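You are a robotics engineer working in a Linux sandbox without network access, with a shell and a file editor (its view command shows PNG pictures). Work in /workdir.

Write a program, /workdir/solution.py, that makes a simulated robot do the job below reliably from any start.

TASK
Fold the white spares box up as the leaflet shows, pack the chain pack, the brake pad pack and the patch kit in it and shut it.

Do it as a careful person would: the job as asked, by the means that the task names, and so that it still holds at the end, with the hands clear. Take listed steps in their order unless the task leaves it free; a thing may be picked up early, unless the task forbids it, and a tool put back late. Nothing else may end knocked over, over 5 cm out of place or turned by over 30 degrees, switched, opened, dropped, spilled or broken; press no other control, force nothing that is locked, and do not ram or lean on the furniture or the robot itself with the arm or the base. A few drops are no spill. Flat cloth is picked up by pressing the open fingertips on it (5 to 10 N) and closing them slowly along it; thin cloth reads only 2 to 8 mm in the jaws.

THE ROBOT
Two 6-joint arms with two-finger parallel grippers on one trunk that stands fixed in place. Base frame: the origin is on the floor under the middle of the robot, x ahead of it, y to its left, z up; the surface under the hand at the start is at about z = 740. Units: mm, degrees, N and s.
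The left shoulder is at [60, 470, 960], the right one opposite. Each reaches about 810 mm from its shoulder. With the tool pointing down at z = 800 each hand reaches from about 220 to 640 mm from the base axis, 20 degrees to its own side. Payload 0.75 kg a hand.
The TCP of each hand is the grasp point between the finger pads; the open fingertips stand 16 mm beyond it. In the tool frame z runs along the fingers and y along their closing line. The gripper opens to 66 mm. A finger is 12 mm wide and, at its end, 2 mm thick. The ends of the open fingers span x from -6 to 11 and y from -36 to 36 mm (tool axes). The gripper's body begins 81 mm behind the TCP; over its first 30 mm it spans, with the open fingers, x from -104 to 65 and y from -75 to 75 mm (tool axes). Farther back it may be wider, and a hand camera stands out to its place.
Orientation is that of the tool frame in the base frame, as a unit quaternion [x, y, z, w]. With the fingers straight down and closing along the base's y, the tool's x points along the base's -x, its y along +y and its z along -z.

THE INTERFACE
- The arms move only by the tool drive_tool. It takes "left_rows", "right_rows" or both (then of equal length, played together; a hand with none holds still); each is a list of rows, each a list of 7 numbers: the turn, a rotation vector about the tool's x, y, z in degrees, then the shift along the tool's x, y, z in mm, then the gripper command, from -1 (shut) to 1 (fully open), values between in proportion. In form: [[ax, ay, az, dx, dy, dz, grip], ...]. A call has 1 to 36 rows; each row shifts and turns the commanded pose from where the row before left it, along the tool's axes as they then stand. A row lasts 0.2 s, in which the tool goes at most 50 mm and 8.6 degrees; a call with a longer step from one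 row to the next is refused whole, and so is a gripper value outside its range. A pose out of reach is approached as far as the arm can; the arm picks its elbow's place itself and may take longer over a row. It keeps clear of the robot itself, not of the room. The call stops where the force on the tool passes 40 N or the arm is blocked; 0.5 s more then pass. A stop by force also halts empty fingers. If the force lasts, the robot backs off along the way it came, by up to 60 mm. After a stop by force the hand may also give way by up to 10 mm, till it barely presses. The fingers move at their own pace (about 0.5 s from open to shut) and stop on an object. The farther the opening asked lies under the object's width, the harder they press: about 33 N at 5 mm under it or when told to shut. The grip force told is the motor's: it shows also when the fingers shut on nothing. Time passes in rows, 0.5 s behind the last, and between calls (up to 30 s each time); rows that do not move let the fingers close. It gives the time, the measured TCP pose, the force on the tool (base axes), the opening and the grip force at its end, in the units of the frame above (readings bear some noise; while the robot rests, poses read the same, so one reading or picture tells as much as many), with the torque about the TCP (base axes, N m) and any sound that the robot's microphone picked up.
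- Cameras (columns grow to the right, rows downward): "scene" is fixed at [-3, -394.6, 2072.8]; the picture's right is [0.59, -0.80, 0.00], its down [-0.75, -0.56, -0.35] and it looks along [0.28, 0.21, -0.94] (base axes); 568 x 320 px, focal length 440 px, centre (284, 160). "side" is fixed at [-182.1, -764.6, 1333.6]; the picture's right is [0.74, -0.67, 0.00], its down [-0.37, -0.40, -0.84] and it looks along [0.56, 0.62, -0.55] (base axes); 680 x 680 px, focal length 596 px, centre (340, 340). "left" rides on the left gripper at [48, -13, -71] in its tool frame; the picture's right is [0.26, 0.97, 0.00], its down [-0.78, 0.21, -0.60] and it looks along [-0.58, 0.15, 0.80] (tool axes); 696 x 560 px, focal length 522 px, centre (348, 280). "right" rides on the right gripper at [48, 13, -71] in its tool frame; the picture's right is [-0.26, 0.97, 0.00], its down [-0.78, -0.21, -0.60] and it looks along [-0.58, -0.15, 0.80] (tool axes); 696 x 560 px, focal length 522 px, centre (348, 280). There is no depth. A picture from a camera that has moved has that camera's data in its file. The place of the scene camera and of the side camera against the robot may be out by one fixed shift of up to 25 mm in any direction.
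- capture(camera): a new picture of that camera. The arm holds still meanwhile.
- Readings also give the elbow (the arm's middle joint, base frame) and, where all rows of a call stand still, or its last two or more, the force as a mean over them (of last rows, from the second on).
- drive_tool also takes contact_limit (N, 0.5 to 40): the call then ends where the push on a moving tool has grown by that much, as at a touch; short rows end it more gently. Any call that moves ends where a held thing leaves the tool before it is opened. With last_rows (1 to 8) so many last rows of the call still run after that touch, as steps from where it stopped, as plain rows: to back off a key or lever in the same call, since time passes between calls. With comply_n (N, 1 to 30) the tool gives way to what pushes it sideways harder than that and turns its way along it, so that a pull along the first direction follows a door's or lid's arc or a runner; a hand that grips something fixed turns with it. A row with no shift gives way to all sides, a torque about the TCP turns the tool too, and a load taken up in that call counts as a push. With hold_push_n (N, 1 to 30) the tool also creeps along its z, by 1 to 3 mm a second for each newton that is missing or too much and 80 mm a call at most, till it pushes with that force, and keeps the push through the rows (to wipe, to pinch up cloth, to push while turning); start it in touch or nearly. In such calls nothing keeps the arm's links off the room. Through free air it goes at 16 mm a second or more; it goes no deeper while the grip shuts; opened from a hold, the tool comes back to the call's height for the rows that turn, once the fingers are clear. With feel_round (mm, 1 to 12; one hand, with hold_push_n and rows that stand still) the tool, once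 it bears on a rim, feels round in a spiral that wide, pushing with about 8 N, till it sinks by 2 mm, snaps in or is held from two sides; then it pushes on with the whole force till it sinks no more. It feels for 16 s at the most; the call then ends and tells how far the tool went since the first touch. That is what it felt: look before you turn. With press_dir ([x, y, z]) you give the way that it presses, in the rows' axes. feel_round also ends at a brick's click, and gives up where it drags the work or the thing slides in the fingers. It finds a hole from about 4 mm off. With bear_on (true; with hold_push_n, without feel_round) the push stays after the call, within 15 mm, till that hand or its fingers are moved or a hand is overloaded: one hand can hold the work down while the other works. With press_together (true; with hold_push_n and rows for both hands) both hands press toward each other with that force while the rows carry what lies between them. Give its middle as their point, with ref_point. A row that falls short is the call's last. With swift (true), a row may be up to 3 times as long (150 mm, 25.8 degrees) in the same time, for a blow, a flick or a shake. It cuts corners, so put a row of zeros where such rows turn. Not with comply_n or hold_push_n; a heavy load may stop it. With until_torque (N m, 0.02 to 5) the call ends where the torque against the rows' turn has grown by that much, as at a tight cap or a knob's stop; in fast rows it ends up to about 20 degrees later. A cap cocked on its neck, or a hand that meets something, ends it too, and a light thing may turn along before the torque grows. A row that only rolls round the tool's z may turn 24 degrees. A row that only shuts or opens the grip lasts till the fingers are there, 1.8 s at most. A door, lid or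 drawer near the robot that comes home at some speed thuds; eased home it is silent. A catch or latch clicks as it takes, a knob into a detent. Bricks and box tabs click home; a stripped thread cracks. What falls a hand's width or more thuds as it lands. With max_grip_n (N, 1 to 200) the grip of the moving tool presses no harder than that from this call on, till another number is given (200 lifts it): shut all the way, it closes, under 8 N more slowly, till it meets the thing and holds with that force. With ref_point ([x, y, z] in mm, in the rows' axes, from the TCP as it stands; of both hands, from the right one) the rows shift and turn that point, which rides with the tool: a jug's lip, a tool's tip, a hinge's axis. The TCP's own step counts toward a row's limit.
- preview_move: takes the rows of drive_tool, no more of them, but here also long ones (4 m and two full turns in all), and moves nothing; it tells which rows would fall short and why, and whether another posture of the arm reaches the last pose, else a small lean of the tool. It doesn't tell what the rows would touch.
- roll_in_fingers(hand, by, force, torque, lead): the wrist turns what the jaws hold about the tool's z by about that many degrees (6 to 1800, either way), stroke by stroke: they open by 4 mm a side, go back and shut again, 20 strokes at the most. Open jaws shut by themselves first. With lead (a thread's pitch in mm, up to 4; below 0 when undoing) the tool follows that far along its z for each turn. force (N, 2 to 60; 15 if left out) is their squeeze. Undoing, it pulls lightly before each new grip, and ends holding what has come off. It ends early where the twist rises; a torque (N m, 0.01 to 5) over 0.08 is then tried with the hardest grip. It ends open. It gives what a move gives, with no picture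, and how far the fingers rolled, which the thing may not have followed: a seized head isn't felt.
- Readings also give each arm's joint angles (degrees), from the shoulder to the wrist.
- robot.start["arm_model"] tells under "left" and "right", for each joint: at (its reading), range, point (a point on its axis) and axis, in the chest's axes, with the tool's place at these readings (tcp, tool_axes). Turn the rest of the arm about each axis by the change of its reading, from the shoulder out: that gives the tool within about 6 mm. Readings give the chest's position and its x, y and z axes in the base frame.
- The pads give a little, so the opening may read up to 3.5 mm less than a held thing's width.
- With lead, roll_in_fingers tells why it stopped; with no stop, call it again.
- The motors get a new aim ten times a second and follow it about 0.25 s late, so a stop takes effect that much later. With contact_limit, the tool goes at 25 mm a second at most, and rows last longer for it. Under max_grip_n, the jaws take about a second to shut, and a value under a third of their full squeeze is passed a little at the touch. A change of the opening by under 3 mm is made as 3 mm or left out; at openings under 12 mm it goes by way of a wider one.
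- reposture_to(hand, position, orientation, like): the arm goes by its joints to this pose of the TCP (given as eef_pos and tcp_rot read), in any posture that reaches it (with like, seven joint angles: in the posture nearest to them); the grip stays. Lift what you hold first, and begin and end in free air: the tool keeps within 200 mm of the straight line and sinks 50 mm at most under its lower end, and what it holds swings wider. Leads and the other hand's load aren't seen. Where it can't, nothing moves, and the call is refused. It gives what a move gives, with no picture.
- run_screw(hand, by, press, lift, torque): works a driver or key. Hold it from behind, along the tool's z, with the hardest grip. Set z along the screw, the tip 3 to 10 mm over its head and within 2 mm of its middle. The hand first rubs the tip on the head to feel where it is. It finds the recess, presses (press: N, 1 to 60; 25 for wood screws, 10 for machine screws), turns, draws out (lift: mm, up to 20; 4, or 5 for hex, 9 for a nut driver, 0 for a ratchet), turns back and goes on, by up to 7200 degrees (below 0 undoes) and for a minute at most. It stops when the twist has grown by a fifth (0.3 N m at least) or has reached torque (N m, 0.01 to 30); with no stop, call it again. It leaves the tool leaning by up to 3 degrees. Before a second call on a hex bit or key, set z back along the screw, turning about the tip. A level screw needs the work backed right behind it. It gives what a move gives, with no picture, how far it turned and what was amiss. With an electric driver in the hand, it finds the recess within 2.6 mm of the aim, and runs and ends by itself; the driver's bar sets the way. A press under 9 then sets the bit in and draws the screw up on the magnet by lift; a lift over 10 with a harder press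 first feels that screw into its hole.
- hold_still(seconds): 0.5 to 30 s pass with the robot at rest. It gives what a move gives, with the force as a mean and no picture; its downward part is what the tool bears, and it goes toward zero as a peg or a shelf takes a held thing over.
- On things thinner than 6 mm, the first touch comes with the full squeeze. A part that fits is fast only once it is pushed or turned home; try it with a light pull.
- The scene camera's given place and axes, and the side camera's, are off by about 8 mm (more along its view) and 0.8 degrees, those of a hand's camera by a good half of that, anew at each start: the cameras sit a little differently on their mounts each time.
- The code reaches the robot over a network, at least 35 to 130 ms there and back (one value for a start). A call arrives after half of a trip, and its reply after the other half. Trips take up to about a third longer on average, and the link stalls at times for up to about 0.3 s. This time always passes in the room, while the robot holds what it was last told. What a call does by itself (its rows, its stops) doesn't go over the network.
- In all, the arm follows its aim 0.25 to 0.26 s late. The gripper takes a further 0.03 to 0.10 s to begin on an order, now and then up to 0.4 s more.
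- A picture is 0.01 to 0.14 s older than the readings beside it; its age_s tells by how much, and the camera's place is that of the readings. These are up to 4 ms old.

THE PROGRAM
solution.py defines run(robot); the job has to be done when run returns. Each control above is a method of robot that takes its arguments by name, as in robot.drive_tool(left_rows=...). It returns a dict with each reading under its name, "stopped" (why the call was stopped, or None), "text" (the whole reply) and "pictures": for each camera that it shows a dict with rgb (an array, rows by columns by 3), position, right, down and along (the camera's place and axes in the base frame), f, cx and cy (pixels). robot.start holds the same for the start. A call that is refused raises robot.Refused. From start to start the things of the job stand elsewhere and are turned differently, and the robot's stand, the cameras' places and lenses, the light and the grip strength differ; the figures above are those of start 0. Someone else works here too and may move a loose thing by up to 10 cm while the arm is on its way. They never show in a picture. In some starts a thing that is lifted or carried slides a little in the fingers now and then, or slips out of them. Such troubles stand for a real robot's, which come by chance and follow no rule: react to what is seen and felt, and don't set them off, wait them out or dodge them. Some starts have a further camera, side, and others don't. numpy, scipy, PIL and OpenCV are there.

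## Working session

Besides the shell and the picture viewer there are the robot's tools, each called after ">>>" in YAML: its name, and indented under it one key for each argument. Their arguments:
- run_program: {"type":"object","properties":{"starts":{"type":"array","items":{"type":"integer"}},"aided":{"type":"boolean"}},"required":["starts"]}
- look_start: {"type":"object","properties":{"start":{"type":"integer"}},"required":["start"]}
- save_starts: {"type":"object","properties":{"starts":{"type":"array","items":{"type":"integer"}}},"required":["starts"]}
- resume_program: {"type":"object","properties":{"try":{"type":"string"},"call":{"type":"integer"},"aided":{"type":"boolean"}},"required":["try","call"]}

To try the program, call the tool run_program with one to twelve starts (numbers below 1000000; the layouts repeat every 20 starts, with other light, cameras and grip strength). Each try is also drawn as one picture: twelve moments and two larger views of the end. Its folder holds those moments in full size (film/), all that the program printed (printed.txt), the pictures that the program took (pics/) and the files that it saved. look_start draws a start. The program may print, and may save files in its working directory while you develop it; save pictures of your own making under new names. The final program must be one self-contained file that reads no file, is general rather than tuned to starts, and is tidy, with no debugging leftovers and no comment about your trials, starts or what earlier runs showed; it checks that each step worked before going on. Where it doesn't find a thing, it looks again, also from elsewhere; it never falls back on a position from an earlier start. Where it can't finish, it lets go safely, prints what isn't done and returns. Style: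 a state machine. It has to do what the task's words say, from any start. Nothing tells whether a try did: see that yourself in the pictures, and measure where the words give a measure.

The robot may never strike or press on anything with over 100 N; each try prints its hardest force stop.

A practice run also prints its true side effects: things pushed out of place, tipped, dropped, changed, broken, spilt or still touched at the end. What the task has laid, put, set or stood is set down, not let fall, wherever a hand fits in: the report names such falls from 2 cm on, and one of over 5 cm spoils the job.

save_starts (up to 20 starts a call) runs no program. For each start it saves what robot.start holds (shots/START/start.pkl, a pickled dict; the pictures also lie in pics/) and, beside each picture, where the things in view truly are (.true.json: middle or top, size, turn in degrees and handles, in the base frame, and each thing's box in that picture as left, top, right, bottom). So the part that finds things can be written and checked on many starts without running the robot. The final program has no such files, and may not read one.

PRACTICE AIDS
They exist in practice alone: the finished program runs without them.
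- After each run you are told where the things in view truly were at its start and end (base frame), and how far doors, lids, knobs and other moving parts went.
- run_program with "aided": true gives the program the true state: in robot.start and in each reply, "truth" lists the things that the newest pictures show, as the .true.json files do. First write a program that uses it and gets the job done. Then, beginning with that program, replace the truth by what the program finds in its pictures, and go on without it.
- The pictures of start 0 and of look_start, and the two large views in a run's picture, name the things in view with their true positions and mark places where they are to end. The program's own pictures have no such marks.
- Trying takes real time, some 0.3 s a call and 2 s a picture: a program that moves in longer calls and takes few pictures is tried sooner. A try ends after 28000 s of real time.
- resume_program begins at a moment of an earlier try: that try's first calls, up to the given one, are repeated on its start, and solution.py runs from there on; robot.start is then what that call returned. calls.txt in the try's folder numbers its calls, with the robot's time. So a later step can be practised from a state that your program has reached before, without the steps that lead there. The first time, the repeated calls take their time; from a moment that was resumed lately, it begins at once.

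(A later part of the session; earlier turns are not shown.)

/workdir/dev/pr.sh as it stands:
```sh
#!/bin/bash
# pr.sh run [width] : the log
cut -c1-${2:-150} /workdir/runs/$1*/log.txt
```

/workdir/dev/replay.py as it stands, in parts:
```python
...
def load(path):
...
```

```bash
cd /workdir/dev; cat c_motion.py e_hinge.py; sed -n 545,566p ../runs/098_start19/calls.txt | cut -c1-220
```

```text
# ---------------------------------------------------------------- moving the arms

STIFFNESS = vec(1.6, 4.6, 3.9, 0.8, 1.1, 0.75)              # N m for a degree of each joint
LAG_BAND = vec(0.3, 0.63, 0.47, 0.18, 0.16, 0.3)            # degrees by which friction holds a joint back
STAND_X, STAND_TOP = 176.0, 848.0                           # the robot's own stand, with a margin
BOARD_Y, PACK_TOP = -15.0, 769.0                            # the packs lie to the left of this
NO_PUSH = np.zeros(3)
GRIPPER_BODY = {hand: np.vstack(gripper_parts(hand, 0)[4:]) for hand in HANDS}


class Setback(Exception):
    """A step went wrong in a way that a new look and a new try may mend."""


class OutOfReach(Setback):
    """An arm can't get to where it is needed."""


class Pose:
    """A gripper pose, given by the place of one fingertip (finger -1 or 1) or of the point between them (0).

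    `push` is the force that this point is to exert, `grip` the opening asked for where it isn't `gap`,
    and `pace` the millimetres of a row on the way here.
    """

    def __init__(self, tip, R, gap, finger=0, push=NO_PUSH, grip=None, pace=25.0):
        lever = R @ (TIP + EY * finger * gap / 2)
        self.tcp, self.R, self.gap, self.pace = tip - lever, R, gap, pace
        self.wrench = np.r_[push, np.cross(lever, push)]
        self.grip = gap if grip is None else grip
        self.sudden = grip is not None

    def tip(self, finger=0):
        return self.tcp + self.R @ (TIP + EY * finger * self.gap / 2)

    def shifted(self, shift, pace=25.0):
        return Pose(self.tip() + shift, self.R, self.gap, grip=self.grip if self.sudden else None, pace=pace)

    def rows_from(self, start):
        turn = np.linalg.norm(to_rotvec(start.R.T @ self.R))
        return max(1, int(np.ceil(max(np.linalg.norm(self.tcp - start.tcp) / self.pace, turn / min(self.pace / 2, 6.5),
                                      np.linalg.norm((self.wrench - start.wrench)[:3]) / 6) - 1e-6)))

    def steps_from(self, start, count):
        turn = to_rotvec(start.R.T @ self.R)
        for t in np.arange(1, count + 1) / count:
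            yield (start.tcp + (self.tcp - start.tcp) * t, start.R @ from_rotvec(turn * t),
                   start.wrench + (self.wrench - start.wrench) * t,
                   self.grip if self.sudden or start.sudden else start.grip + (self.grip - start.grip) * t)


def sag(hand, q):
    """The degrees by which each joint has to be asked for more, for the arm's own weight."""
    p, R, points, axes = chain(hand, q)
    weights = ((points[2], 4.9, 2), (points[3], 3.7, 3), (p - 115 * R[:, 2], 4.9, 6))
    return sum(w * (np.cross(at - points, EZ) * axes).sum(1) * (np.arange(6) < joints)
               for at, w, joints in weights) / 1000 / STIFFNESS


class Arm:
    """One arm: what it reads, where it truly is and what it has been told."""

    def __init__(self, hand, readings):
        self.hand = hand
        self.offset, self.bias = np.zeros(6), np.zeros(6)
        self.read(readings)
        self.restart(self.read_pose)

    def read(self, readings):
        hand = self.hand
        self.read_pose = vec(*readings[hand + "_eef_pos"]), Rotation.from_quat(readings[hand + "_tcp_rot"]).as_matrix()
        self.read_q = np.delete(vec(*readings[hand + "_joint angles"]), 2)
        self.gap, self.squeeze = readings[hand + "_finger_gap"], readings[hand + "_grip_force"]
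        self.force = vec(*readings[hand + "_wrist_force"])

    def restart(self, told):
        self.told = told
        self.aim, self.lag = self.pose(), np.zeros(6)

    @property
    def q(self):
        return self.read_q + self.offset

    def pose(self):
        p, R = chain(self.hand, self.q)[:2]
        return Pose(p + R @ TIP, R, self.gap)

    def recalibrate(self, offset):
        """Takes new joint offsets; the pose last aimed at moves with them, since the arm doesn't."""
        (p0, R0), (p1, R1) = (chain(self.hand, self.read_q + o)[:2] for o in (self.offset, offset))
        self.aim.tcp, self.aim.R = self.aim.tcp + p1 - p0, R1 @ R0.T @ self.aim.R
        self.offset = offset.copy()

    def follow(self, poses, q=None):
        """The joint angles along these poses, or None where the arm can't go through them."""
        path = []
        for start, end in zip(poses[:1] + poses, poses):
            count = 1 + int(np.linalg.norm(to_rotvec(start.R.T @ end.R)) / 6)
            for tcp, R, _, _ in end.steps_from(start, count):
                q = joints_for(self.hand, tcp, R, q)
                if q is None or (path and abs(q - path[-1]).max() > 45):
                    return None
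                parts = GRIPPER_BODY[self.hand] @ R.T + tcp
                floor = np.where(parts[:, 0] < STAND_X, STAND_TOP, np.where(parts[:, 1] > BOARD_Y, PACK_TOP + 6, BENCH + 4))
                if (parts[:, 2] < floor).any():
                    return None
                path.append(q)

    def strain(self, poses):
        """How awkward these poses are: the wrist's travel, its nearness to its limits and the arm's stretch."""
        path = self.follow(poses)
        if path is None:
            return np.inf
        return (abs(np.diff(path[:, 3:], axis=0)).sum() / 3 + 8 * max(0, 15 - abs(path[:, 4]).min())
                + 3 * max(0, abs(path[:, [3, 5]]).max() - 150) + 3 * max(0, 45 - path[:, 2].min()))

    def rows(self, steps):
        """Rows of drive_tool for these steps, allowing for the joints' offsets, friction and give."""
        q, lag, (p, R), rows = self.q, self.lag, self.told, []
        moved = np.zeros(6)
        for tcp, axes, wrench, grip in steps:
            goal = joints_for(self.hand, tcp, axes, q)
            if goal is None:
                raise OutOfReach("a pose is out of reach")
            change = goal - q
            moved = np.where(change * moved > 0, moved, 0) + change
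            lag = np.clip(lag + 4 * change, -LAG_BAND, LAG_BAND)
            give = jacobian(self.hand, goal).T @ (wrench * np.repeat((np.degrees(1), 1), 3)) / 1000 / STIFFNESS
            q = goal
            told_q = goal - self.offset + sag(self.hand, goal) + self.bias + lag + give
            to_p, to_R = chain(self.hand, told_q)[:2]
            turn, shift = to_rotvec(R.T @ to_R), R.T @ (to_p - p)
            turn, shift = (a * min(1, most / max(np.linalg.norm(a), 1e-9)) for a, most in ((turn, 8.5), (shift, 49)))
            rows.append([float(a) for a in (*turn, *shift, np.clip(2 * grip / FULL_GAP - 1, -1, 1))])
            p, R = p + R @ shift, R @ from_rotvec(turn)
        return rows, ((p, R), told_q, lag, moved)

    def settle(self, plan, touching):
        """Notes what was told, and learns from where the arm came to rest in free air."""
        self.told, told_q, self.lag, moved = plan
        if not touching:
            LAGS.append((self.hand, self.q, told_q - self.read_q - sag(self.hand, self.q), moved, self.bias, self.force)) #dev
            lag = told_q - self.read_q - sag(self.hand, self.q) - self.bias
            surprise = np.where(abs(moved) > 1.0, 0.4 * (lag - self.lag), lag - lag.clip(-LAG_BAND, LAG_BAND))
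            bias = np.clip(self.bias + surprise, -1.5, 1.5)
            self.lag, self.bias = np.clip(lag + self.bias - bias, -LAG_BAND, LAG_BAND), bias


class Body:
    """Both arms, and the calls that move them."""

    def __init__(self, robot):
        self.robot = robot
        self.arms = {hand: Arm(hand, robot.start) for hand in HANDS}
        self.clicks = 0

    def note(self, reply):
        for arm in self.arms.values():
            arm.read(reply)
        self.clicks += sum(line.count("click") for line in reply["text"].split("\n") if "heard" in line)

    def dwell(self, seconds):
        self.note(self.robot.hold_still(seconds=seconds))

    def grip(self, hand, *poses, force=200):
        """Shuts the fingers in these poses and waits till they bear on something or have come to rest."""
        arm = self.arms[hand]
        self.work(hand, *poses, max_grip_n=force)
        before = np.inf
        while arm.squeeze < 5 and before - arm.gap > 0.3:
            before = arm.gap
            self.dwell(0.5)

    def anchor(self, hand):
        """Tells an arm in free air to go where it is, so that its command is known."""
        arm = self.arms[hand]
        p, R = chain(hand, arm.read_q + sag(hand, arm.q))[:2]
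        self.note(self.robot.reposture_to(hand=hand, position=p.tolist(), like=np.insert(arm.read_q, 2, 0).tolist(),
                                          orientation=Rotation.from_matrix(R).as_quat().tolist()))
        arm.restart((p, R))

    def play(self, steps, aims, touching, options):
        """Runs the steps in calls of drive_tool. Card that springs out of the fingers ends a call but not the move."""
        while any(steps.values()):
            plans = {hand: self.arms[hand].rows(steps[hand][:36]) for hand in steps}
            reply = self.robot.drive_tool(**{hand + "_rows": rows for hand, (rows, _) in plans.items()}, **options)
            self.note(reply)
            done = 36
            if reply["stopped"] or "out of reach" in reply["text"]:
                for hand in steps:
                    self.arms[hand].restart(self.arms[hand].read_pose)
                slip = re.search(r"row (\d+).*left the tool", reply["stopped"] or "")
                if not slip or not touching:
                    log(*(l[:200] for l in reply["text"].split("\n") if "reach" in l)) #dev
                    raise Setback(reply["stopped"]) if reply["stopped"] else OutOfReach("a pose is out of reach")
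                done = int(slip[1])
                log('(slip)') #dev
            else:
                for hand, (_, plan) in plans.items():
                    self.arms[hand].settle(plan, touching)
            steps = {hand: rest[done:] for hand, rest in steps.items()}
        for hand, aim in aims.items():
            self.arms[hand].aim = copy.copy(aim)

    def together(self, paths, touching=False, **options):
        """Moves the hands straight from pose to pose, in step."""
        steps, aims = {hand: [] for hand in paths}, {hand: self.arms[hand].aim for hand in paths}
        for poses in zip(*paths.values()):
            count = max(pose.rows_from(aims[hand]) for hand, pose in zip(paths, poses))
            for hand, pose in zip(paths, poses):
                steps[hand] += pose.steps_from(aims[hand], count)
                aims[hand] = pose
        self.play(steps, aims, touching, options)

    def move(self, hand, *poses, **options):
        self.together({hand: poses}, **options)

    def work(self, hand, *poses, **options):
        """Moves in touch with something."""
        self.together({hand: poses}, touching=True, **options)

    def travel(self, hand, pose, height):
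        """Goes to a pose by way of a height, turning the joints evenly in between."""
        arm = self.arms[hand]
        start, end = (p.shifted(EZ * max(0, height - p.tip()[2]), 35) for p in (arm.aim, pose))
        q0, q1 = arm.follow([start], arm.q), arm.follow([end])
        if q0 is None or q1 is None:
            raise OutOfReach("a pose is out of reach")
        way = [arm.aim, start]
        for t in np.linspace(0, 1, 2 + int(abs(q1 - q0).max() / 5))[1:]:
            p, R = chain(hand, (q0 + (q1 - q0) * t)[0])[:2]
            tip = p + R @ TIP
            way.append(Pose(np.r_[tip[:2], max(tip[2], height)], R, pose.gap, grip=pose.grip, pace=40))
        self.move(hand, *way[1:], pose)


# ---------------------------------------------------------------- working a crease

LENGTH = {"far side": 53.5, "near side": 53.5, "far wing": 45.2, "near wing": 45.2, "flap": 46.0, "inner": 55.4,
          "front": 61.0}
GRASP_AT = {"far side": (0, 30, -30), "near side": (0, 30, -30), "far wing": (17,), "near wing": (-17,),
            "flap": (0, 30, -30), "inner": (0,), "front": (0,)}
SET_SHARE = 0.6                 # of the angle at which a crease is held for some seconds, this much stays
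LEVEL = -2.8                    # the lean at which one open fingertip stands on card and the other on the bench


def sprung_back(name, peak):
    return max(0.0, 0.577 * (peak - 14.8 * len(creases_of(name))))


class Hinge:
    """The plane across a crease: `out` along the unfolded panel, `up` from its parent, `along` the crease."""

    def __init__(self, box, name, along=0.0, flip=1, slant=0.0):
        first = creases_of(name)[0]
        point, self.axis = box.crease(first)
        self.up = box.placed[PANELS[first][0]][0][:, 2]
        self.out = np.cross(self.up, self.axis)
        self.origin = point + self.axis * along + self.out * (RIM / 2 if name == "inner" else 0)
        self.outer, self.inner, self.slant = flip, -flip, slant

    def at(self, out, up):
        return self.origin + self.out * out + self.up * up

    def polar(self, radius, angle):
        return self.at(radius * cos(angle), radius * sin(angle))

    def axes(self, lean):
        """Fingers that close across the crease, the hand leaning toward the parent by this angle."""
        across = self.out * cos(lean) + self.up * sin(lean)
        return rot(across, self.slant) @ frame(self.out * sin(lean) - self.up * cos(lean), self.outer * across)

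    def thumb(self, inset, lean, gap, height=0.0, press=0.0, pull=0.0, **options):
        """The inner fingertip on the parent panel, this far from the crease."""
        return Pose(self.at(-inset, CARD / 2 + height), self.axes(lean), gap, self.inner,
                    -self.up * press - self.out * pull, **options)


def astride(hinge, height, lean, gap, **options):
    """The outer fingertip on an upright wall's outside, this high over its crease."""
    return Pose(hinge.at(CARD / 2, height), hinge.axes(lean), gap, hinge.outer, **options)


def gap_on_edge(length, inset, angle, lean):
    """The opening at which the outer finger keeps the hold that it took on the edge of a panel at this angle."""
    depth = length * sin(angle)
    across = depth + inset * sin(lean)
    return inset * cos(lean) + np.sqrt(max(0.0, length ** 2 - across ** 2)) - 0.1 * depth


def fold_over_path(length, angle, goal):
    """The thumb's inset, and the leans and openings that take the outer fingertip round the crease toward the goal."""
    inset = min(length + 5, FULL_GAP - 5.5 - length * (cos(angle) - 0.1 * sin(angle)))
    first, last = FULL_GAP - inset, np.clip(0.55 * inset, 17, 26)
    path, peak = [], angle
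    for turn in np.linspace(0, goal, 17)[1:]:
        radius = first + (last - first) * min(1, turn / 90)
        tip = vec(inset + radius * cos(turn) + CARD / 2 * sin(turn), radius * sin(turn) - CARD / 2 * (1 + cos(turn)))
        lean, gap = np.degrees(np.arctan2(tip[1], tip[0])), min(FULL_GAP, np.linalg.norm(tip))
        edge = vec(inset + length * cos(turn), length * sin(turn))
        if lean > 48 or gap < 14 or edge @ (cos(lean) - 0.1 * sin(lean), sin(lean) + 0.1 * cos(lean)) < 2:
            break
        path.append((lean, gap))
        peak = turn
    return inset, path, peak


def swung(box, angle):
    """The box with its lid swung up by this angle: the back wall takes most of it until it stands upright."""
    lid = max(angle - 90, angle / 5.5)
    return box.but({"back": angle - lid, "lid": lid})


def pinch(box, panel, spot, toward, flip, gap=0.0, sink=0.0, **options):
    """A finger on each face of a panel, their tips at a spot of the flat blank and pointing `toward` in its plane."""
    R = box.placed[panel][0]
    return Pose(box.at(*spot, CARD / 2, panel) - sink * EZ, frame(R @ vec(*toward, 0), flip * R[:, 2]), gap, **options)


def in_the_way(box, pose):
    """How many points of the box's edges lie within the gripper's body."""
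    points = (place(box, EDGE_PANEL, EDGE_FLAT) - pose.tcp) @ pose.R
    return ((points > (-110, -80, -230)) & (points < (70, 80, -55))).all(1).sum()


def backed_off(pose, distance, pace=25.0):
    return pose.shifted(-distance * pose.R[:, 2], pace)


def leaning(hand, tip, tilt, spin=0.0):
    """Fingers that point down and, by this tilt, away from the hand's shoulder."""
    away = unit((tip - SHOULDER[hand]) * (1, 1, 0))
    return frame(away * sin(tilt) - EZ * cos(tilt), np.cross(EZ, away)) @ rot(EZ, spin)
545 1405.4 s drive_tool
546 1405.4 s capture
547 1407.6 s drive_tool
548 1408.7 s drive_tool
549 1413.7 s drive_tool
550 1424.3 s hold_still
551 1427.2 s drive_tool
552 1428.6 s drive_tool
553 1430.4 s drive_tool
554 1430.4 s capture
555 1433.2 s drive_tool
556 1433.2 s capture
557 1435.3 s drive_tool
558 1436.3 s drive_tool
559 1441.3 s drive_tool
560 1451.8 s hold_still
561 1454.8 s drive_tool
562 1456.1 s drive_tool
563 1457.9 s drive_tool
564 1457.9 s capture
565 1462.5 s drive_tool
566 1462.5 s capture
```

```bash
cd /workdir/dev; sed -n 128,150p ../runs/098_start19/calls.txt | cut -c1-100; ./pr.sh 098_start3 150 | head -22; ls ../runs/098_start19/pics | sed -n 36,52p | tr '\n' ' '; cat d_sight.py
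```

```text
128 270.2 s capture
129 270.2 s capture
130 272.7 s drive_tool
131 272.8 s capture
132 274.9 s drive_tool
133 276.7 s drive_tool
134 282.6 s drive_tool
135 285.5 s drive_tool
136 286.4 s drive_tool
137 287.2 s reposture_to
138 288.8 s drive_tool
139 289.5 s reposture_to
140 290.7 s drive_tool
141 290.7 s capture
142 290.8 s capture
143 296.7 s drive_tool
144 296.8 s capture
145 296.8 s capture
146 296.9 s capture
147 306.4 s drive_tool
148 306.4 s capture
149 306.5 s capture
150 306.6 s capture
== sides @21 t=46
26 shove front  > x=386 y=-223 yaw=-4 
35 thumb FS  > x=368 FS=19  s3F16 44/g50/N9/A-12/F22
42 shove lid  > x=393 yaw=-1 
51 thumb FS  > x=380 FS=34  s0F22 67/g45/N6/A-9/F14
60 thumb FS  > FS=57 | s4F26 114/g29/N0/A-20/F15
72 pinch FS  > FS=94 FFE=-33 FBE=-33 |||| 160/g6/N9/A-39/F12 <74lr FFE+23 FBE+23 >
92 carry  > x=403 FS=90 
101 thumb NS  > x=407 NS=22  s2F28 52/g55/N7/A-5/F25
110 thumb NS  > x=413 y=-218 NS=41  s3F27 82/g47/N10/A-11/F26
119 fold_ NS  > NS=75 | a23 pk120 127/g19/N0/A-22/F20
131 pinch NS  > x=418 NFE=-7 NS=86 NBE=-8  145/g3/N8/A-34/F16
== ears @133 t=304
139 carry  > x=377 y=-241 |
159 fold_ FFE  > FFE=89 | 150 <160r FBE+23 >
179 fold_ NFE  > x=381 yaw=1 NFE=90  151
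188 fold_ FBE  > y=-237 FS=81 FBE=-25 ||||| !! the card is not between the fingers <191lr FS+10 >
217 fold_ FBE  >  | <207l FS+10 FBE+15 > !! the card is not between the fingers
234 fold_ FBE  > x=377 FS=77 FBE=-20 ||||| !! the card is not between the fingers <237lr FS+14 >
263 fold_ FBE  >  ||||| <253l FS+14 FBE+11 > !! the card is not between the fingers <267lr FS+13 >
292 fold_ FBE  > y=-232 ||||| <282l FS+13 FBE+11 > !! the card is not between the fingers <295lr FS+13 >
320 fold_ FBE  >  ||||| <310l FS+12 FBE+12 > !! the card is not between the fingers <323lr FS+11 >
035_right.png 038_right.json 038_right.png 046_left.json 046_left.png 047_right.json 047_right.png 049_right.json 049_right.png 058_left.json 058_left.png 059_right.json 059_right.png 061_right.json 061_right.png 066_left.json 066_left.png 

# ---------------------------------------------------------------- keeping track of the box

SAFE = BENCH + 115              # fingertips at this height pass over everything but the raised lid


class Sight:
    """What is believed of the box, of the arms' joint offsets and of the fixed cameras' errors."""

    def __init__(self, body):
        self.body = body
        doubts = np.r_[500, 500, 0.5, 0.05, 0.05, 180, np.full(len(CREASES), 0.1),
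                       np.tile(vec(0.6, 1.0, 1.0, 2.5, 2.5, 2.5), 2), np.tile(vec(15, 15, 18, 0.8, 0.8, 0.8), 2)]
        self.values, self.covariance = np.zeros(len(doubts)), np.diag(doubts ** 2)
        self.values[:3] = 400, -200, BENCH
        self.mounts, self.guesses = dict(MOUNT), []
        self.last_q = {hand: arm.read_q for hand, arm in body.arms.items()}

    @property
    def box(self):
        return box_of(self.values)

    def doubt(self, name):
        k = [BOX_VALUES.index(value) for value in creases_of(name)]
        return np.sqrt(self.covariance[np.ix_(k, k)].sum())

    def doubtful(self):
        return [name for name in CREASES if self.doubt(name) > 3 and name != "rim"]

    def headroom(self):
        """A height at which fingertips pass over the box."""
        return max(SAFE, place(self.box, EDGE_PANEL, EDGE_FLAT)[:, 2].max() + 45)

    def expect(self, name, value, doubt):
        """Forgets what was known of a value of the box in favour of this guess."""
        k = BOX_VALUES.index(name)
        self.covariance[k], self.covariance[:, k] = 0, 0
        self.values[k], self.covariance[k, k] = value, doubt ** 2

    def loosen(self, name, doubt):
        k = BOX_VALUES.index(name)
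        self.covariance[k, k] += doubt ** 2

    def either(self, creases, *outcomes):
        """Takes these creases to stand in one of several ways, each given by their angles and one doubt."""
        self.guesses = [[(name, angle, doubt) for name, angle in zip(creases, angles)] for *angles, doubt in outcomes]
        self.assume(self.guesses[0])
        if len(outcomes) == 1:
            self.guesses = []

    def assume(self, guess):
        self.values, self.covariance = self.values.copy(), self.covariance.copy()
        for expected in guess:
            self.expect(*expected)
        return self

    def stirred(self, shift, turn):
        """Allows for the box having slid by about this much, and for its bent creases having crept."""
        for name, doubt in (("x", shift), ("y", shift), ("yaw", turn)):
            self.loosen(name, doubt)
        for name in CREASES:
            if abs(self.box[name]) > 3 and self.doubt(name) < 2:
                self.loosen(name, 0.8)

    def learn_mount(self, hand):
        picture = self.body.robot.capture(camera=hand)["pictures"][hand]
        mount, share = find_mount(hand, picture, self.body.arms[hand].gap)
        if share > 0.6:
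            self.mounts[hand] = mount
        return share > 0.6

    def view(self, camera):
        """A new picture, posed as believed, with the robot masked out."""
        picture = self.body.robot.capture(camera=camera)["pictures"][camera]
        if camera in HANDS:
            arm = self.body.arms[camera]
            p, R = chain(camera, arm.q)[:2]
            turn, place_in_tool = self.mounts[camera]
            view = View(picture, R @ turn, p + R @ place_in_tool, p, (0.4, 0.15))
            view.basis = jacobian(camera, arm.q)
            self.drift(camera)
        else:
            error = self.values[OF_CAMERA[camera]]
            axes = np.column_stack([picture[key] for key in ("right", "down", "along")])
            view = View(picture, from_rotvec(error[3:]) @ axes, picture["position"] + error[:3], doubt=(0.3, 0.02))
            view.basis = np.eye(6)
        view.camera = camera
        for hand, arm in self.body.arms.items():
            p, R = chain(hand, arm.q)[:2]
            parts = gripper_parts(hand, arm.gap)
            if hand == camera:
                view.hide([part @ R.T + p for part in parts[:4]], 8)
            else:
                view.hide([part @ R.T + p for part in parts] + arm_parts(hand, arm.q), 10 if camera in HANDS else 4)
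        return view

    def drift(self, hand):
        """The offsets change a little with the posture."""
        q = self.body.arms[hand].read_q
        k = np.arange(len(self.values))[OF_CAMERA[hand]]
        self.covariance[k, k] += (min(1.0, abs(q - self.last_q[hand]).max() / 40) * vec(0.05, 0.1, 0.1, 0.3, 0.3, 0.3)) ** 2
        self.last_q[hand] = q

    def best_fit(self, views):
        """Fits the views from several starts: places on the bench first, then angles of each doubtful crease."""
        def fitted(start, reaches=(12, 6, 3)):
            return Fit(self.values, self.covariance, views, start, reaches)

        def better(best, fits):
            return max([best] + fits, key=lambda fit: fit.merit)
        best = better(fitted(self.values), [fitted(self.values, (24, 12, 6, 3))])
        for view in views:
            own = OF_CAMERA[view.camera]
            astray = np.sqrt(np.diag(view.basis @ self.covariance[own, own] @ view.basis.T))
            shift = np.hypot(max(self.doubt("x"), self.doubt("y")), astray[:3].max() + 3 * astray[3:].max())
            if best.share < 0.85 or best.count < 25 or shift > 20:
                reach, turn = min(200, 6 + 3 * shift), min(180, 2 + 3 * np.hypot(self.doubt("yaw"), astray[5]))
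                view.correct(np.zeros(6))
                start = self.values.copy()
                start[[0, 1, 5]] += search_bench(self.box, view, reach, turn, np.clip(reach / 12, 2.5, 12))
                best = better(best, [fitted(start), fitted(start, (24, 12, 6, 3))])
        for name in self.doubtful() * (1 if best.share > 0.8 else 2):
            k = BOX_VALUES.index(name)
            angles = self.values[k] + self.doubt(name) * np.linspace(-3, 3, 1 + 2 * int(np.ceil(self.doubt(name) / 3)))
            starts = [np.r_[best.values[:k], angle, best.values[k + 1:]] for angle in angles if -8 < angle < 125]
            best = better(best, [fitted(start, (8, 4, 3)) for start in starts])
        return better(best, [fitted(best.values, (6, 3))])

    def look(self, *cameras, least=40):
        """Updates the belief from new pictures. True if they bear it out, False if they don't, None if they show too little."""
        views = [self.view(camera) for camera in cameras]
        fits = [(copy.copy(self).assume(guess).best_fit(views), guess) for guess in self.guesses or [[]]]
        fit, best = max(fits, key=lambda pair: pair[0].merit)
        self.fit = fit #dev
        if len(fits) > 1: log('merits', *(f'{f.merit:.0f}' for f, _ in fits)) #dev
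        if fit.count < least or fit.share < 0.68:
            return False if fit.sought >= 30 and fit.share < 0.5 else None
        rivals = [guess for other, guess in fits if other is not fit and other.merit > fit.merit - 15]
        self.assume(best)
        self.guesses = rivals and rivals + [best]
        unseen = [(name, self.box[name], self.doubt(name)) for name in self.doubtful() if not fit.bears_out(name)]
        self.values, self.covariance = fit.values, fit.covariance
        self.assume(unseen)
        for hand, arm in self.body.arms.items():
            arm.recalibrate(self.values[OF_CAMERA[hand]])
        return True


def viewpoint(hand, target, heading, tilt, distance):
    """An open hand whose camera looks at a target along a heading, past the fingertips."""
    turn, place_in_tool = MOUNT[hand]
    R = frame(heading * sin(tilt) - EZ * cos(tilt), np.cross(EZ, heading))
    return Pose(target + R @ (TIP - place_in_tool - distance * turn @ unit((0, -0.2, 1))), R, FULL_GAP)


class Lookout:
    """Takes the hands' cameras to where they show the box."""

    def __init__(self, body, sight):
        self.body, self.sight, self.arms = body, sight, body.arms
        self.pressing = set()

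    def go(self, hand, poses):
        """Goes to the first of these poses that is within easy reach."""
        pose = next((pose for pose in poses if self.arms[hand].strain([pose]) < 40), None)
        if pose is None:
            return False
        aim = self.arms[hand].aim
        if np.linalg.norm(pose.tip() - aim.tip()) > 30 or abs(pose.R - aim.R).max() > 0.15 or aim.grip < FULL_GAP:
            self.body.travel(hand, pose, self.sight.headroom() if hand == "right" else SAFE)
        return True

    def stand_by(self, hand):
        """Takes a hand out of the other's way, to where it watches the box from the front or from behind."""
        middle = np.clip(self.sight.box.origin, (320, -300, BENCH + 20), (430, -100, BENCH + 20))
        if hand == "left":
            self.go(hand, [viewpoint(hand, middle - 60 * EY, -EY, 32, 560)])
        else:
            self.go(hand, [viewpoint(hand, middle, EY, 15, distance) for distance in (430, 400)])

    def survey(self):
        """Finds the blank, and learns from it where the hands and their cameras truly are."""
        sight = self.sight
        for hand in HANDS:
            self.body.anchor(hand)
        found = sight.look("scene")
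        for hand in HANDS:
            if not sight.learn_mount(hand):
                self.stand_by(hand)
                sight.learn_mount(hand)
        for hand in HANDS:
            if not found:
                self.stand_by(hand)
                found = sight.look("scene")
        if not found and not sight.look("right"):
            raise Setback("the blank is not to be seen")
        sight.look("right")
        self.stand_by("right")
        sight.look("right")
        for u, v, spin in ((0, 190, 0), (-40, 200, 70), (0, 200, -60)):
            tip = sight.box.at(u, v, 150)
            if self.go("left", [Pose(tip, leaning("left", tip, tilt, spin), FULL_GAP) for tilt in (22, 32)]):
                sight.look("left")
        self.stand_by("left")
        for u, v, spin in ((20, 60, 90), (20, -120, -80), (-40, 0, 0)):
            tip = sight.box.at(u, v, 170)
            if self.go("right", [Pose(tip, rot(EZ, spin) @ DOWN, FULL_GAP), Pose(tip, leaning("right", tip, 25), FULL_GAP)]):
                sight.look("right")

    def inspect(self):
        """Looks, from further sides if need be, until the box's place and the angles of its creases are known."""
        sight, misses = self.sight, 0
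        if "left" not in self.pressing:
            self.stand_by("left")
        for heading in (None, 45, 135, 90, 0, 180):
            if heading is not None:
                panel = (sight.doubtful() + ["base"])[0] if not misses else "base"
                target = middle_of(sight.box, panel)
                distance = 300 + 50 * (panel == "base") + max(0, sight.headroom() - target[2] - 130)
                if not self.go("right", [viewpoint("right", target, rot(EZ, heading) @ EX, tilt, distance) for tilt in (12, 0, 25)]):
                    continue
            seen = sight.look(*(hand for hand in HANDS if hand not in self.pressing), *["scene"] * (misses > 0))
            if seen and not sight.doubtful() and not sight.guesses:
                return
            misses = 0 if seen else misses + 1
            if misses:
                sight.stirred(12 * misses ** 2, 3 * misses ** 2)
            for name in CREASES if misses == 2 else ():
                if sight.box[name] > 3 and name != "rim":
                    sight.loosen(name, 8)
        if misses:
            raise Setback("the box is not to be made out")
        sight.guesses = []
        sight.assume([(name, sight.box[name], 2) for name in sight.doubtful()])
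```

```bash
cd /workdir/dev; ls ../runs/098_start19/pics | grep png | sed -n 28,48p | tr '\n' ' '; ls ../runs/098_start19/film; cat mont.py replay.py; cat build.sh
```

```text
070_right.png 078_left.png 079_right.png 081_right.png 093_left.png 094_right.png 096_right.png 1007_right.png 1009_right.png 1017_right.png 1019_right.png 101_left.png 1027_right.png 1029_right.png 102_right.png 1038_right.png 1040_right.png 1041_scene.png 1043_right.png 104_right.png 1051_right.png 00_0s.png
01_114s.png
02_307s.png
03_655s.png
04_1014s.png
05_1542s.png
06_1784s.png
07_1975s.png
08_2157s.png
09_2430s.png
10_2669s.png
11_2919s.png
import sys
from PIL import Image, ImageDraw
def mont(files,out,cols=3,rot=0,scale=1.0):
    ims=[Image.open(f).convert('RGB').rotate(rot) for f in files]
    ims=[i.resize((int(i.width*scale),int(i.height*scale)),Image.LANCZOS) for i in ims]
    w=max(i.width for i in ims);h=max(i.height for i in ims)
    W=Image.new('RGB',(w*cols,h*((len(ims)+cols-1)//cols)))
    for k,i in enumerate(ims):
        ImageDraw.Draw(i).text((3,3),files[k].split('/')[-1],fill=(255,255,0))
        W.paste(i,((k%cols)*w,(k//cols)*h))
    W.save(out)
if __name__=='__main__':
    mont(sys.argv[5:],sys.argv[1],int(sys.argv[2]),int(sys.argv[3]),float(sys.argv[4]))
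"""replay.py out.png run/look_NNN.pkl ... : refits logged looks offline and draws them"""
import sys,glob,types
src=''.join(open(f).read() for f in sorted(glob.glob('/workdir/dev/[a-h]_*.py'))+['/workdir/dev/dbg.py']); exec(compile(src,'sol','exec'))
def load(path):
    d=pickle.load(open(path if path.startswith('/') else '/workdir/runs/'+path,'rb')); st=d['state']
    if 'pic' in d: d['pics']={d['camera']:d['pic']}; d['kw']={'least':12}
    pics={c:{**p,'rgb':cv2.imdecode(p['rgb'],1)} for c,p in d['pics'].items()}
    robot=types.SimpleNamespace(T={},capture=lambda camera:{'pictures':pics})
    body=types.SimpleNamespace(robot=robot,arms={})
    for h in HANDS:
        a=Arm.__new__(Arm); a.aim=Pose.__new__(Pose); body.arms[h]=a
    S=Sight.__new__(Sight); S.body=body
    job=types.SimpleNamespace(body=body,sight=S); load_state(job,st)
    return S,d
def errors(box,T): return ' '.join(f'{SHORT.get(k,k)}{box[k]-x:+.1f}' for k,x in T.items() if k!='tilt' and abs(box[k]-x)>(1.9 if k in('x','y') else .7 if k=='yaw' else 2.5))
if __name__=='__main__':
    ims=[]
    for p in sys.argv[2:]:
        if '.pkl' not in p: a,b=p.split('/'); p=glob.glob(f'/workdir/runs/{a}*/look_{b}.pkl')[0]
        S,d=load(p); before=errors(S.box,d['T']); ok=S.look(*d['pics'],**d['kw']); f=S.fit
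        print(p[14:],ok,f.count,round(f.share,2),round(f.surprise),'| before',before,'| after',errors(f.box,d['T']))
        ims+=[cv2.resize(im,(464,373),interpolation=cv2.INTER_AREA) if len(ims)+len(sys.argv)>4 else cv2.resize(im,(696,560)) for im in overlay(f)]
    n=3 if len(sys.argv)>4 else 2; ims=[cv2.resize(im,(464,373) if n==3 else (696,560)) for im in ims]
    while len(ims)%n: ims.append(ims[0]*0)
    Image.fromarray(np.vstack([np.hstack(ims[i:i+n]) for i in range(0,len(ims),n)])).save(sys.argv[1])
#!/bin/bash
# build.sh extra.py [checkpoint.pkl]
cd /workdir/dev; cat [a-h]_*.py dbg.py $1 > ../solution.py
if [ -n "$2" ]; then python3 - $2 <<'P' >> ../solution.py
import sys,base64,zlib,pickle
d=pickle.load(open('/workdir/runs/'+sys.argv[1],'rb')); d=pickle.dumps(d.get('state',d)); print('CKPT =',base64.b64encode(zlib.compress(d))); print('resume at call',pickle.loads(d)['n'],file=sys.stderr)
P
fi
python3 -m py_compile ../solution.py
```

```bash
cd /workdir/dev; P=../runs/098_start19/pics; ls $P | grep -E '^1[2-4][0-9]_.*png' | tr '\n' ' '; python3 mont.py /tmp/m.png 3 0 0.62 $(ls $P/1[2-4][0-9]_*.png | head -9)
```

```text
122_left.png 123_right.png 125_right.png 135_left.png 136_right.png 140_right.png 145_left.png 146_right.png 149_right.png 
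```

View /tmp/m.png

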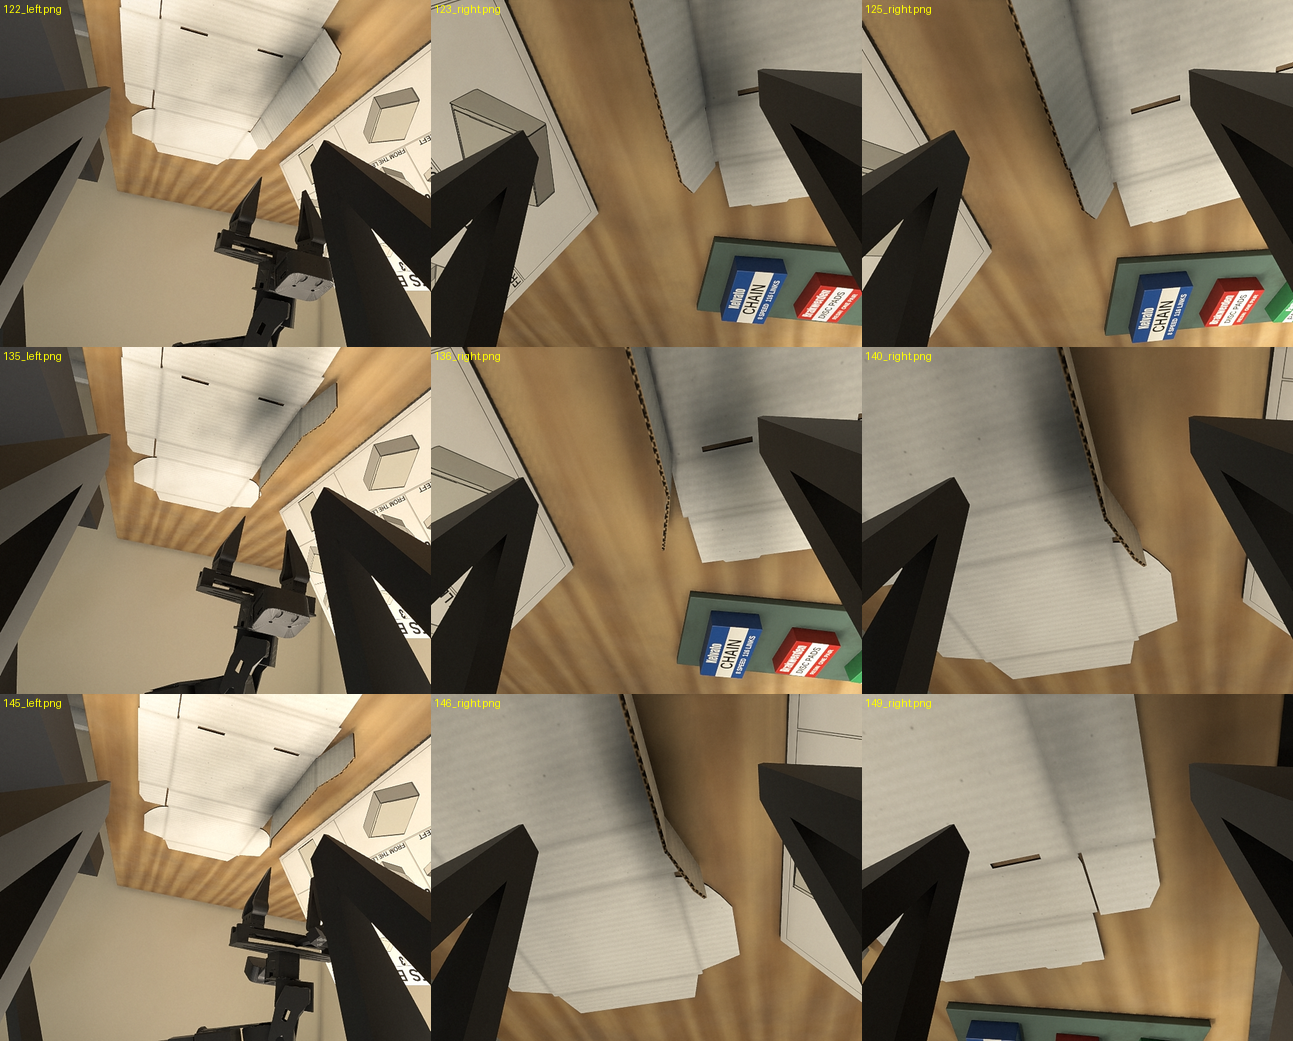

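```bash
cd /workdir/dev; cat > rawlook.py <<'E'
import sys,glob,pickle,cv2,numpy as np
from PIL import Image
ims=[]
for p in sys.argv[2:]:
    a,b=p.split('/'); d=pickle.load(open(glob.glob(f'/workdir/runs/{a}*/look_{b}.pkl')[0],'rb'))
    for c,pic in d['pics'].items(): ims.append(cv2.resize(cv2.imdecode(pic['rgb'],1),(464,373),interpolation=cv2.INTER_AREA))
while len(ims)%3: ims.append(ims[0]*0)
Image.fromarray(np.vstack([np.hstack(ims[i:i+3]) for i in range(0,len(ims),3)])).save(sys.argv[1])
E
python3 rawlook.py /tmp/m.png 098_start19/131 098_start19/142 098_start19/146
```

```text
(no output)
```

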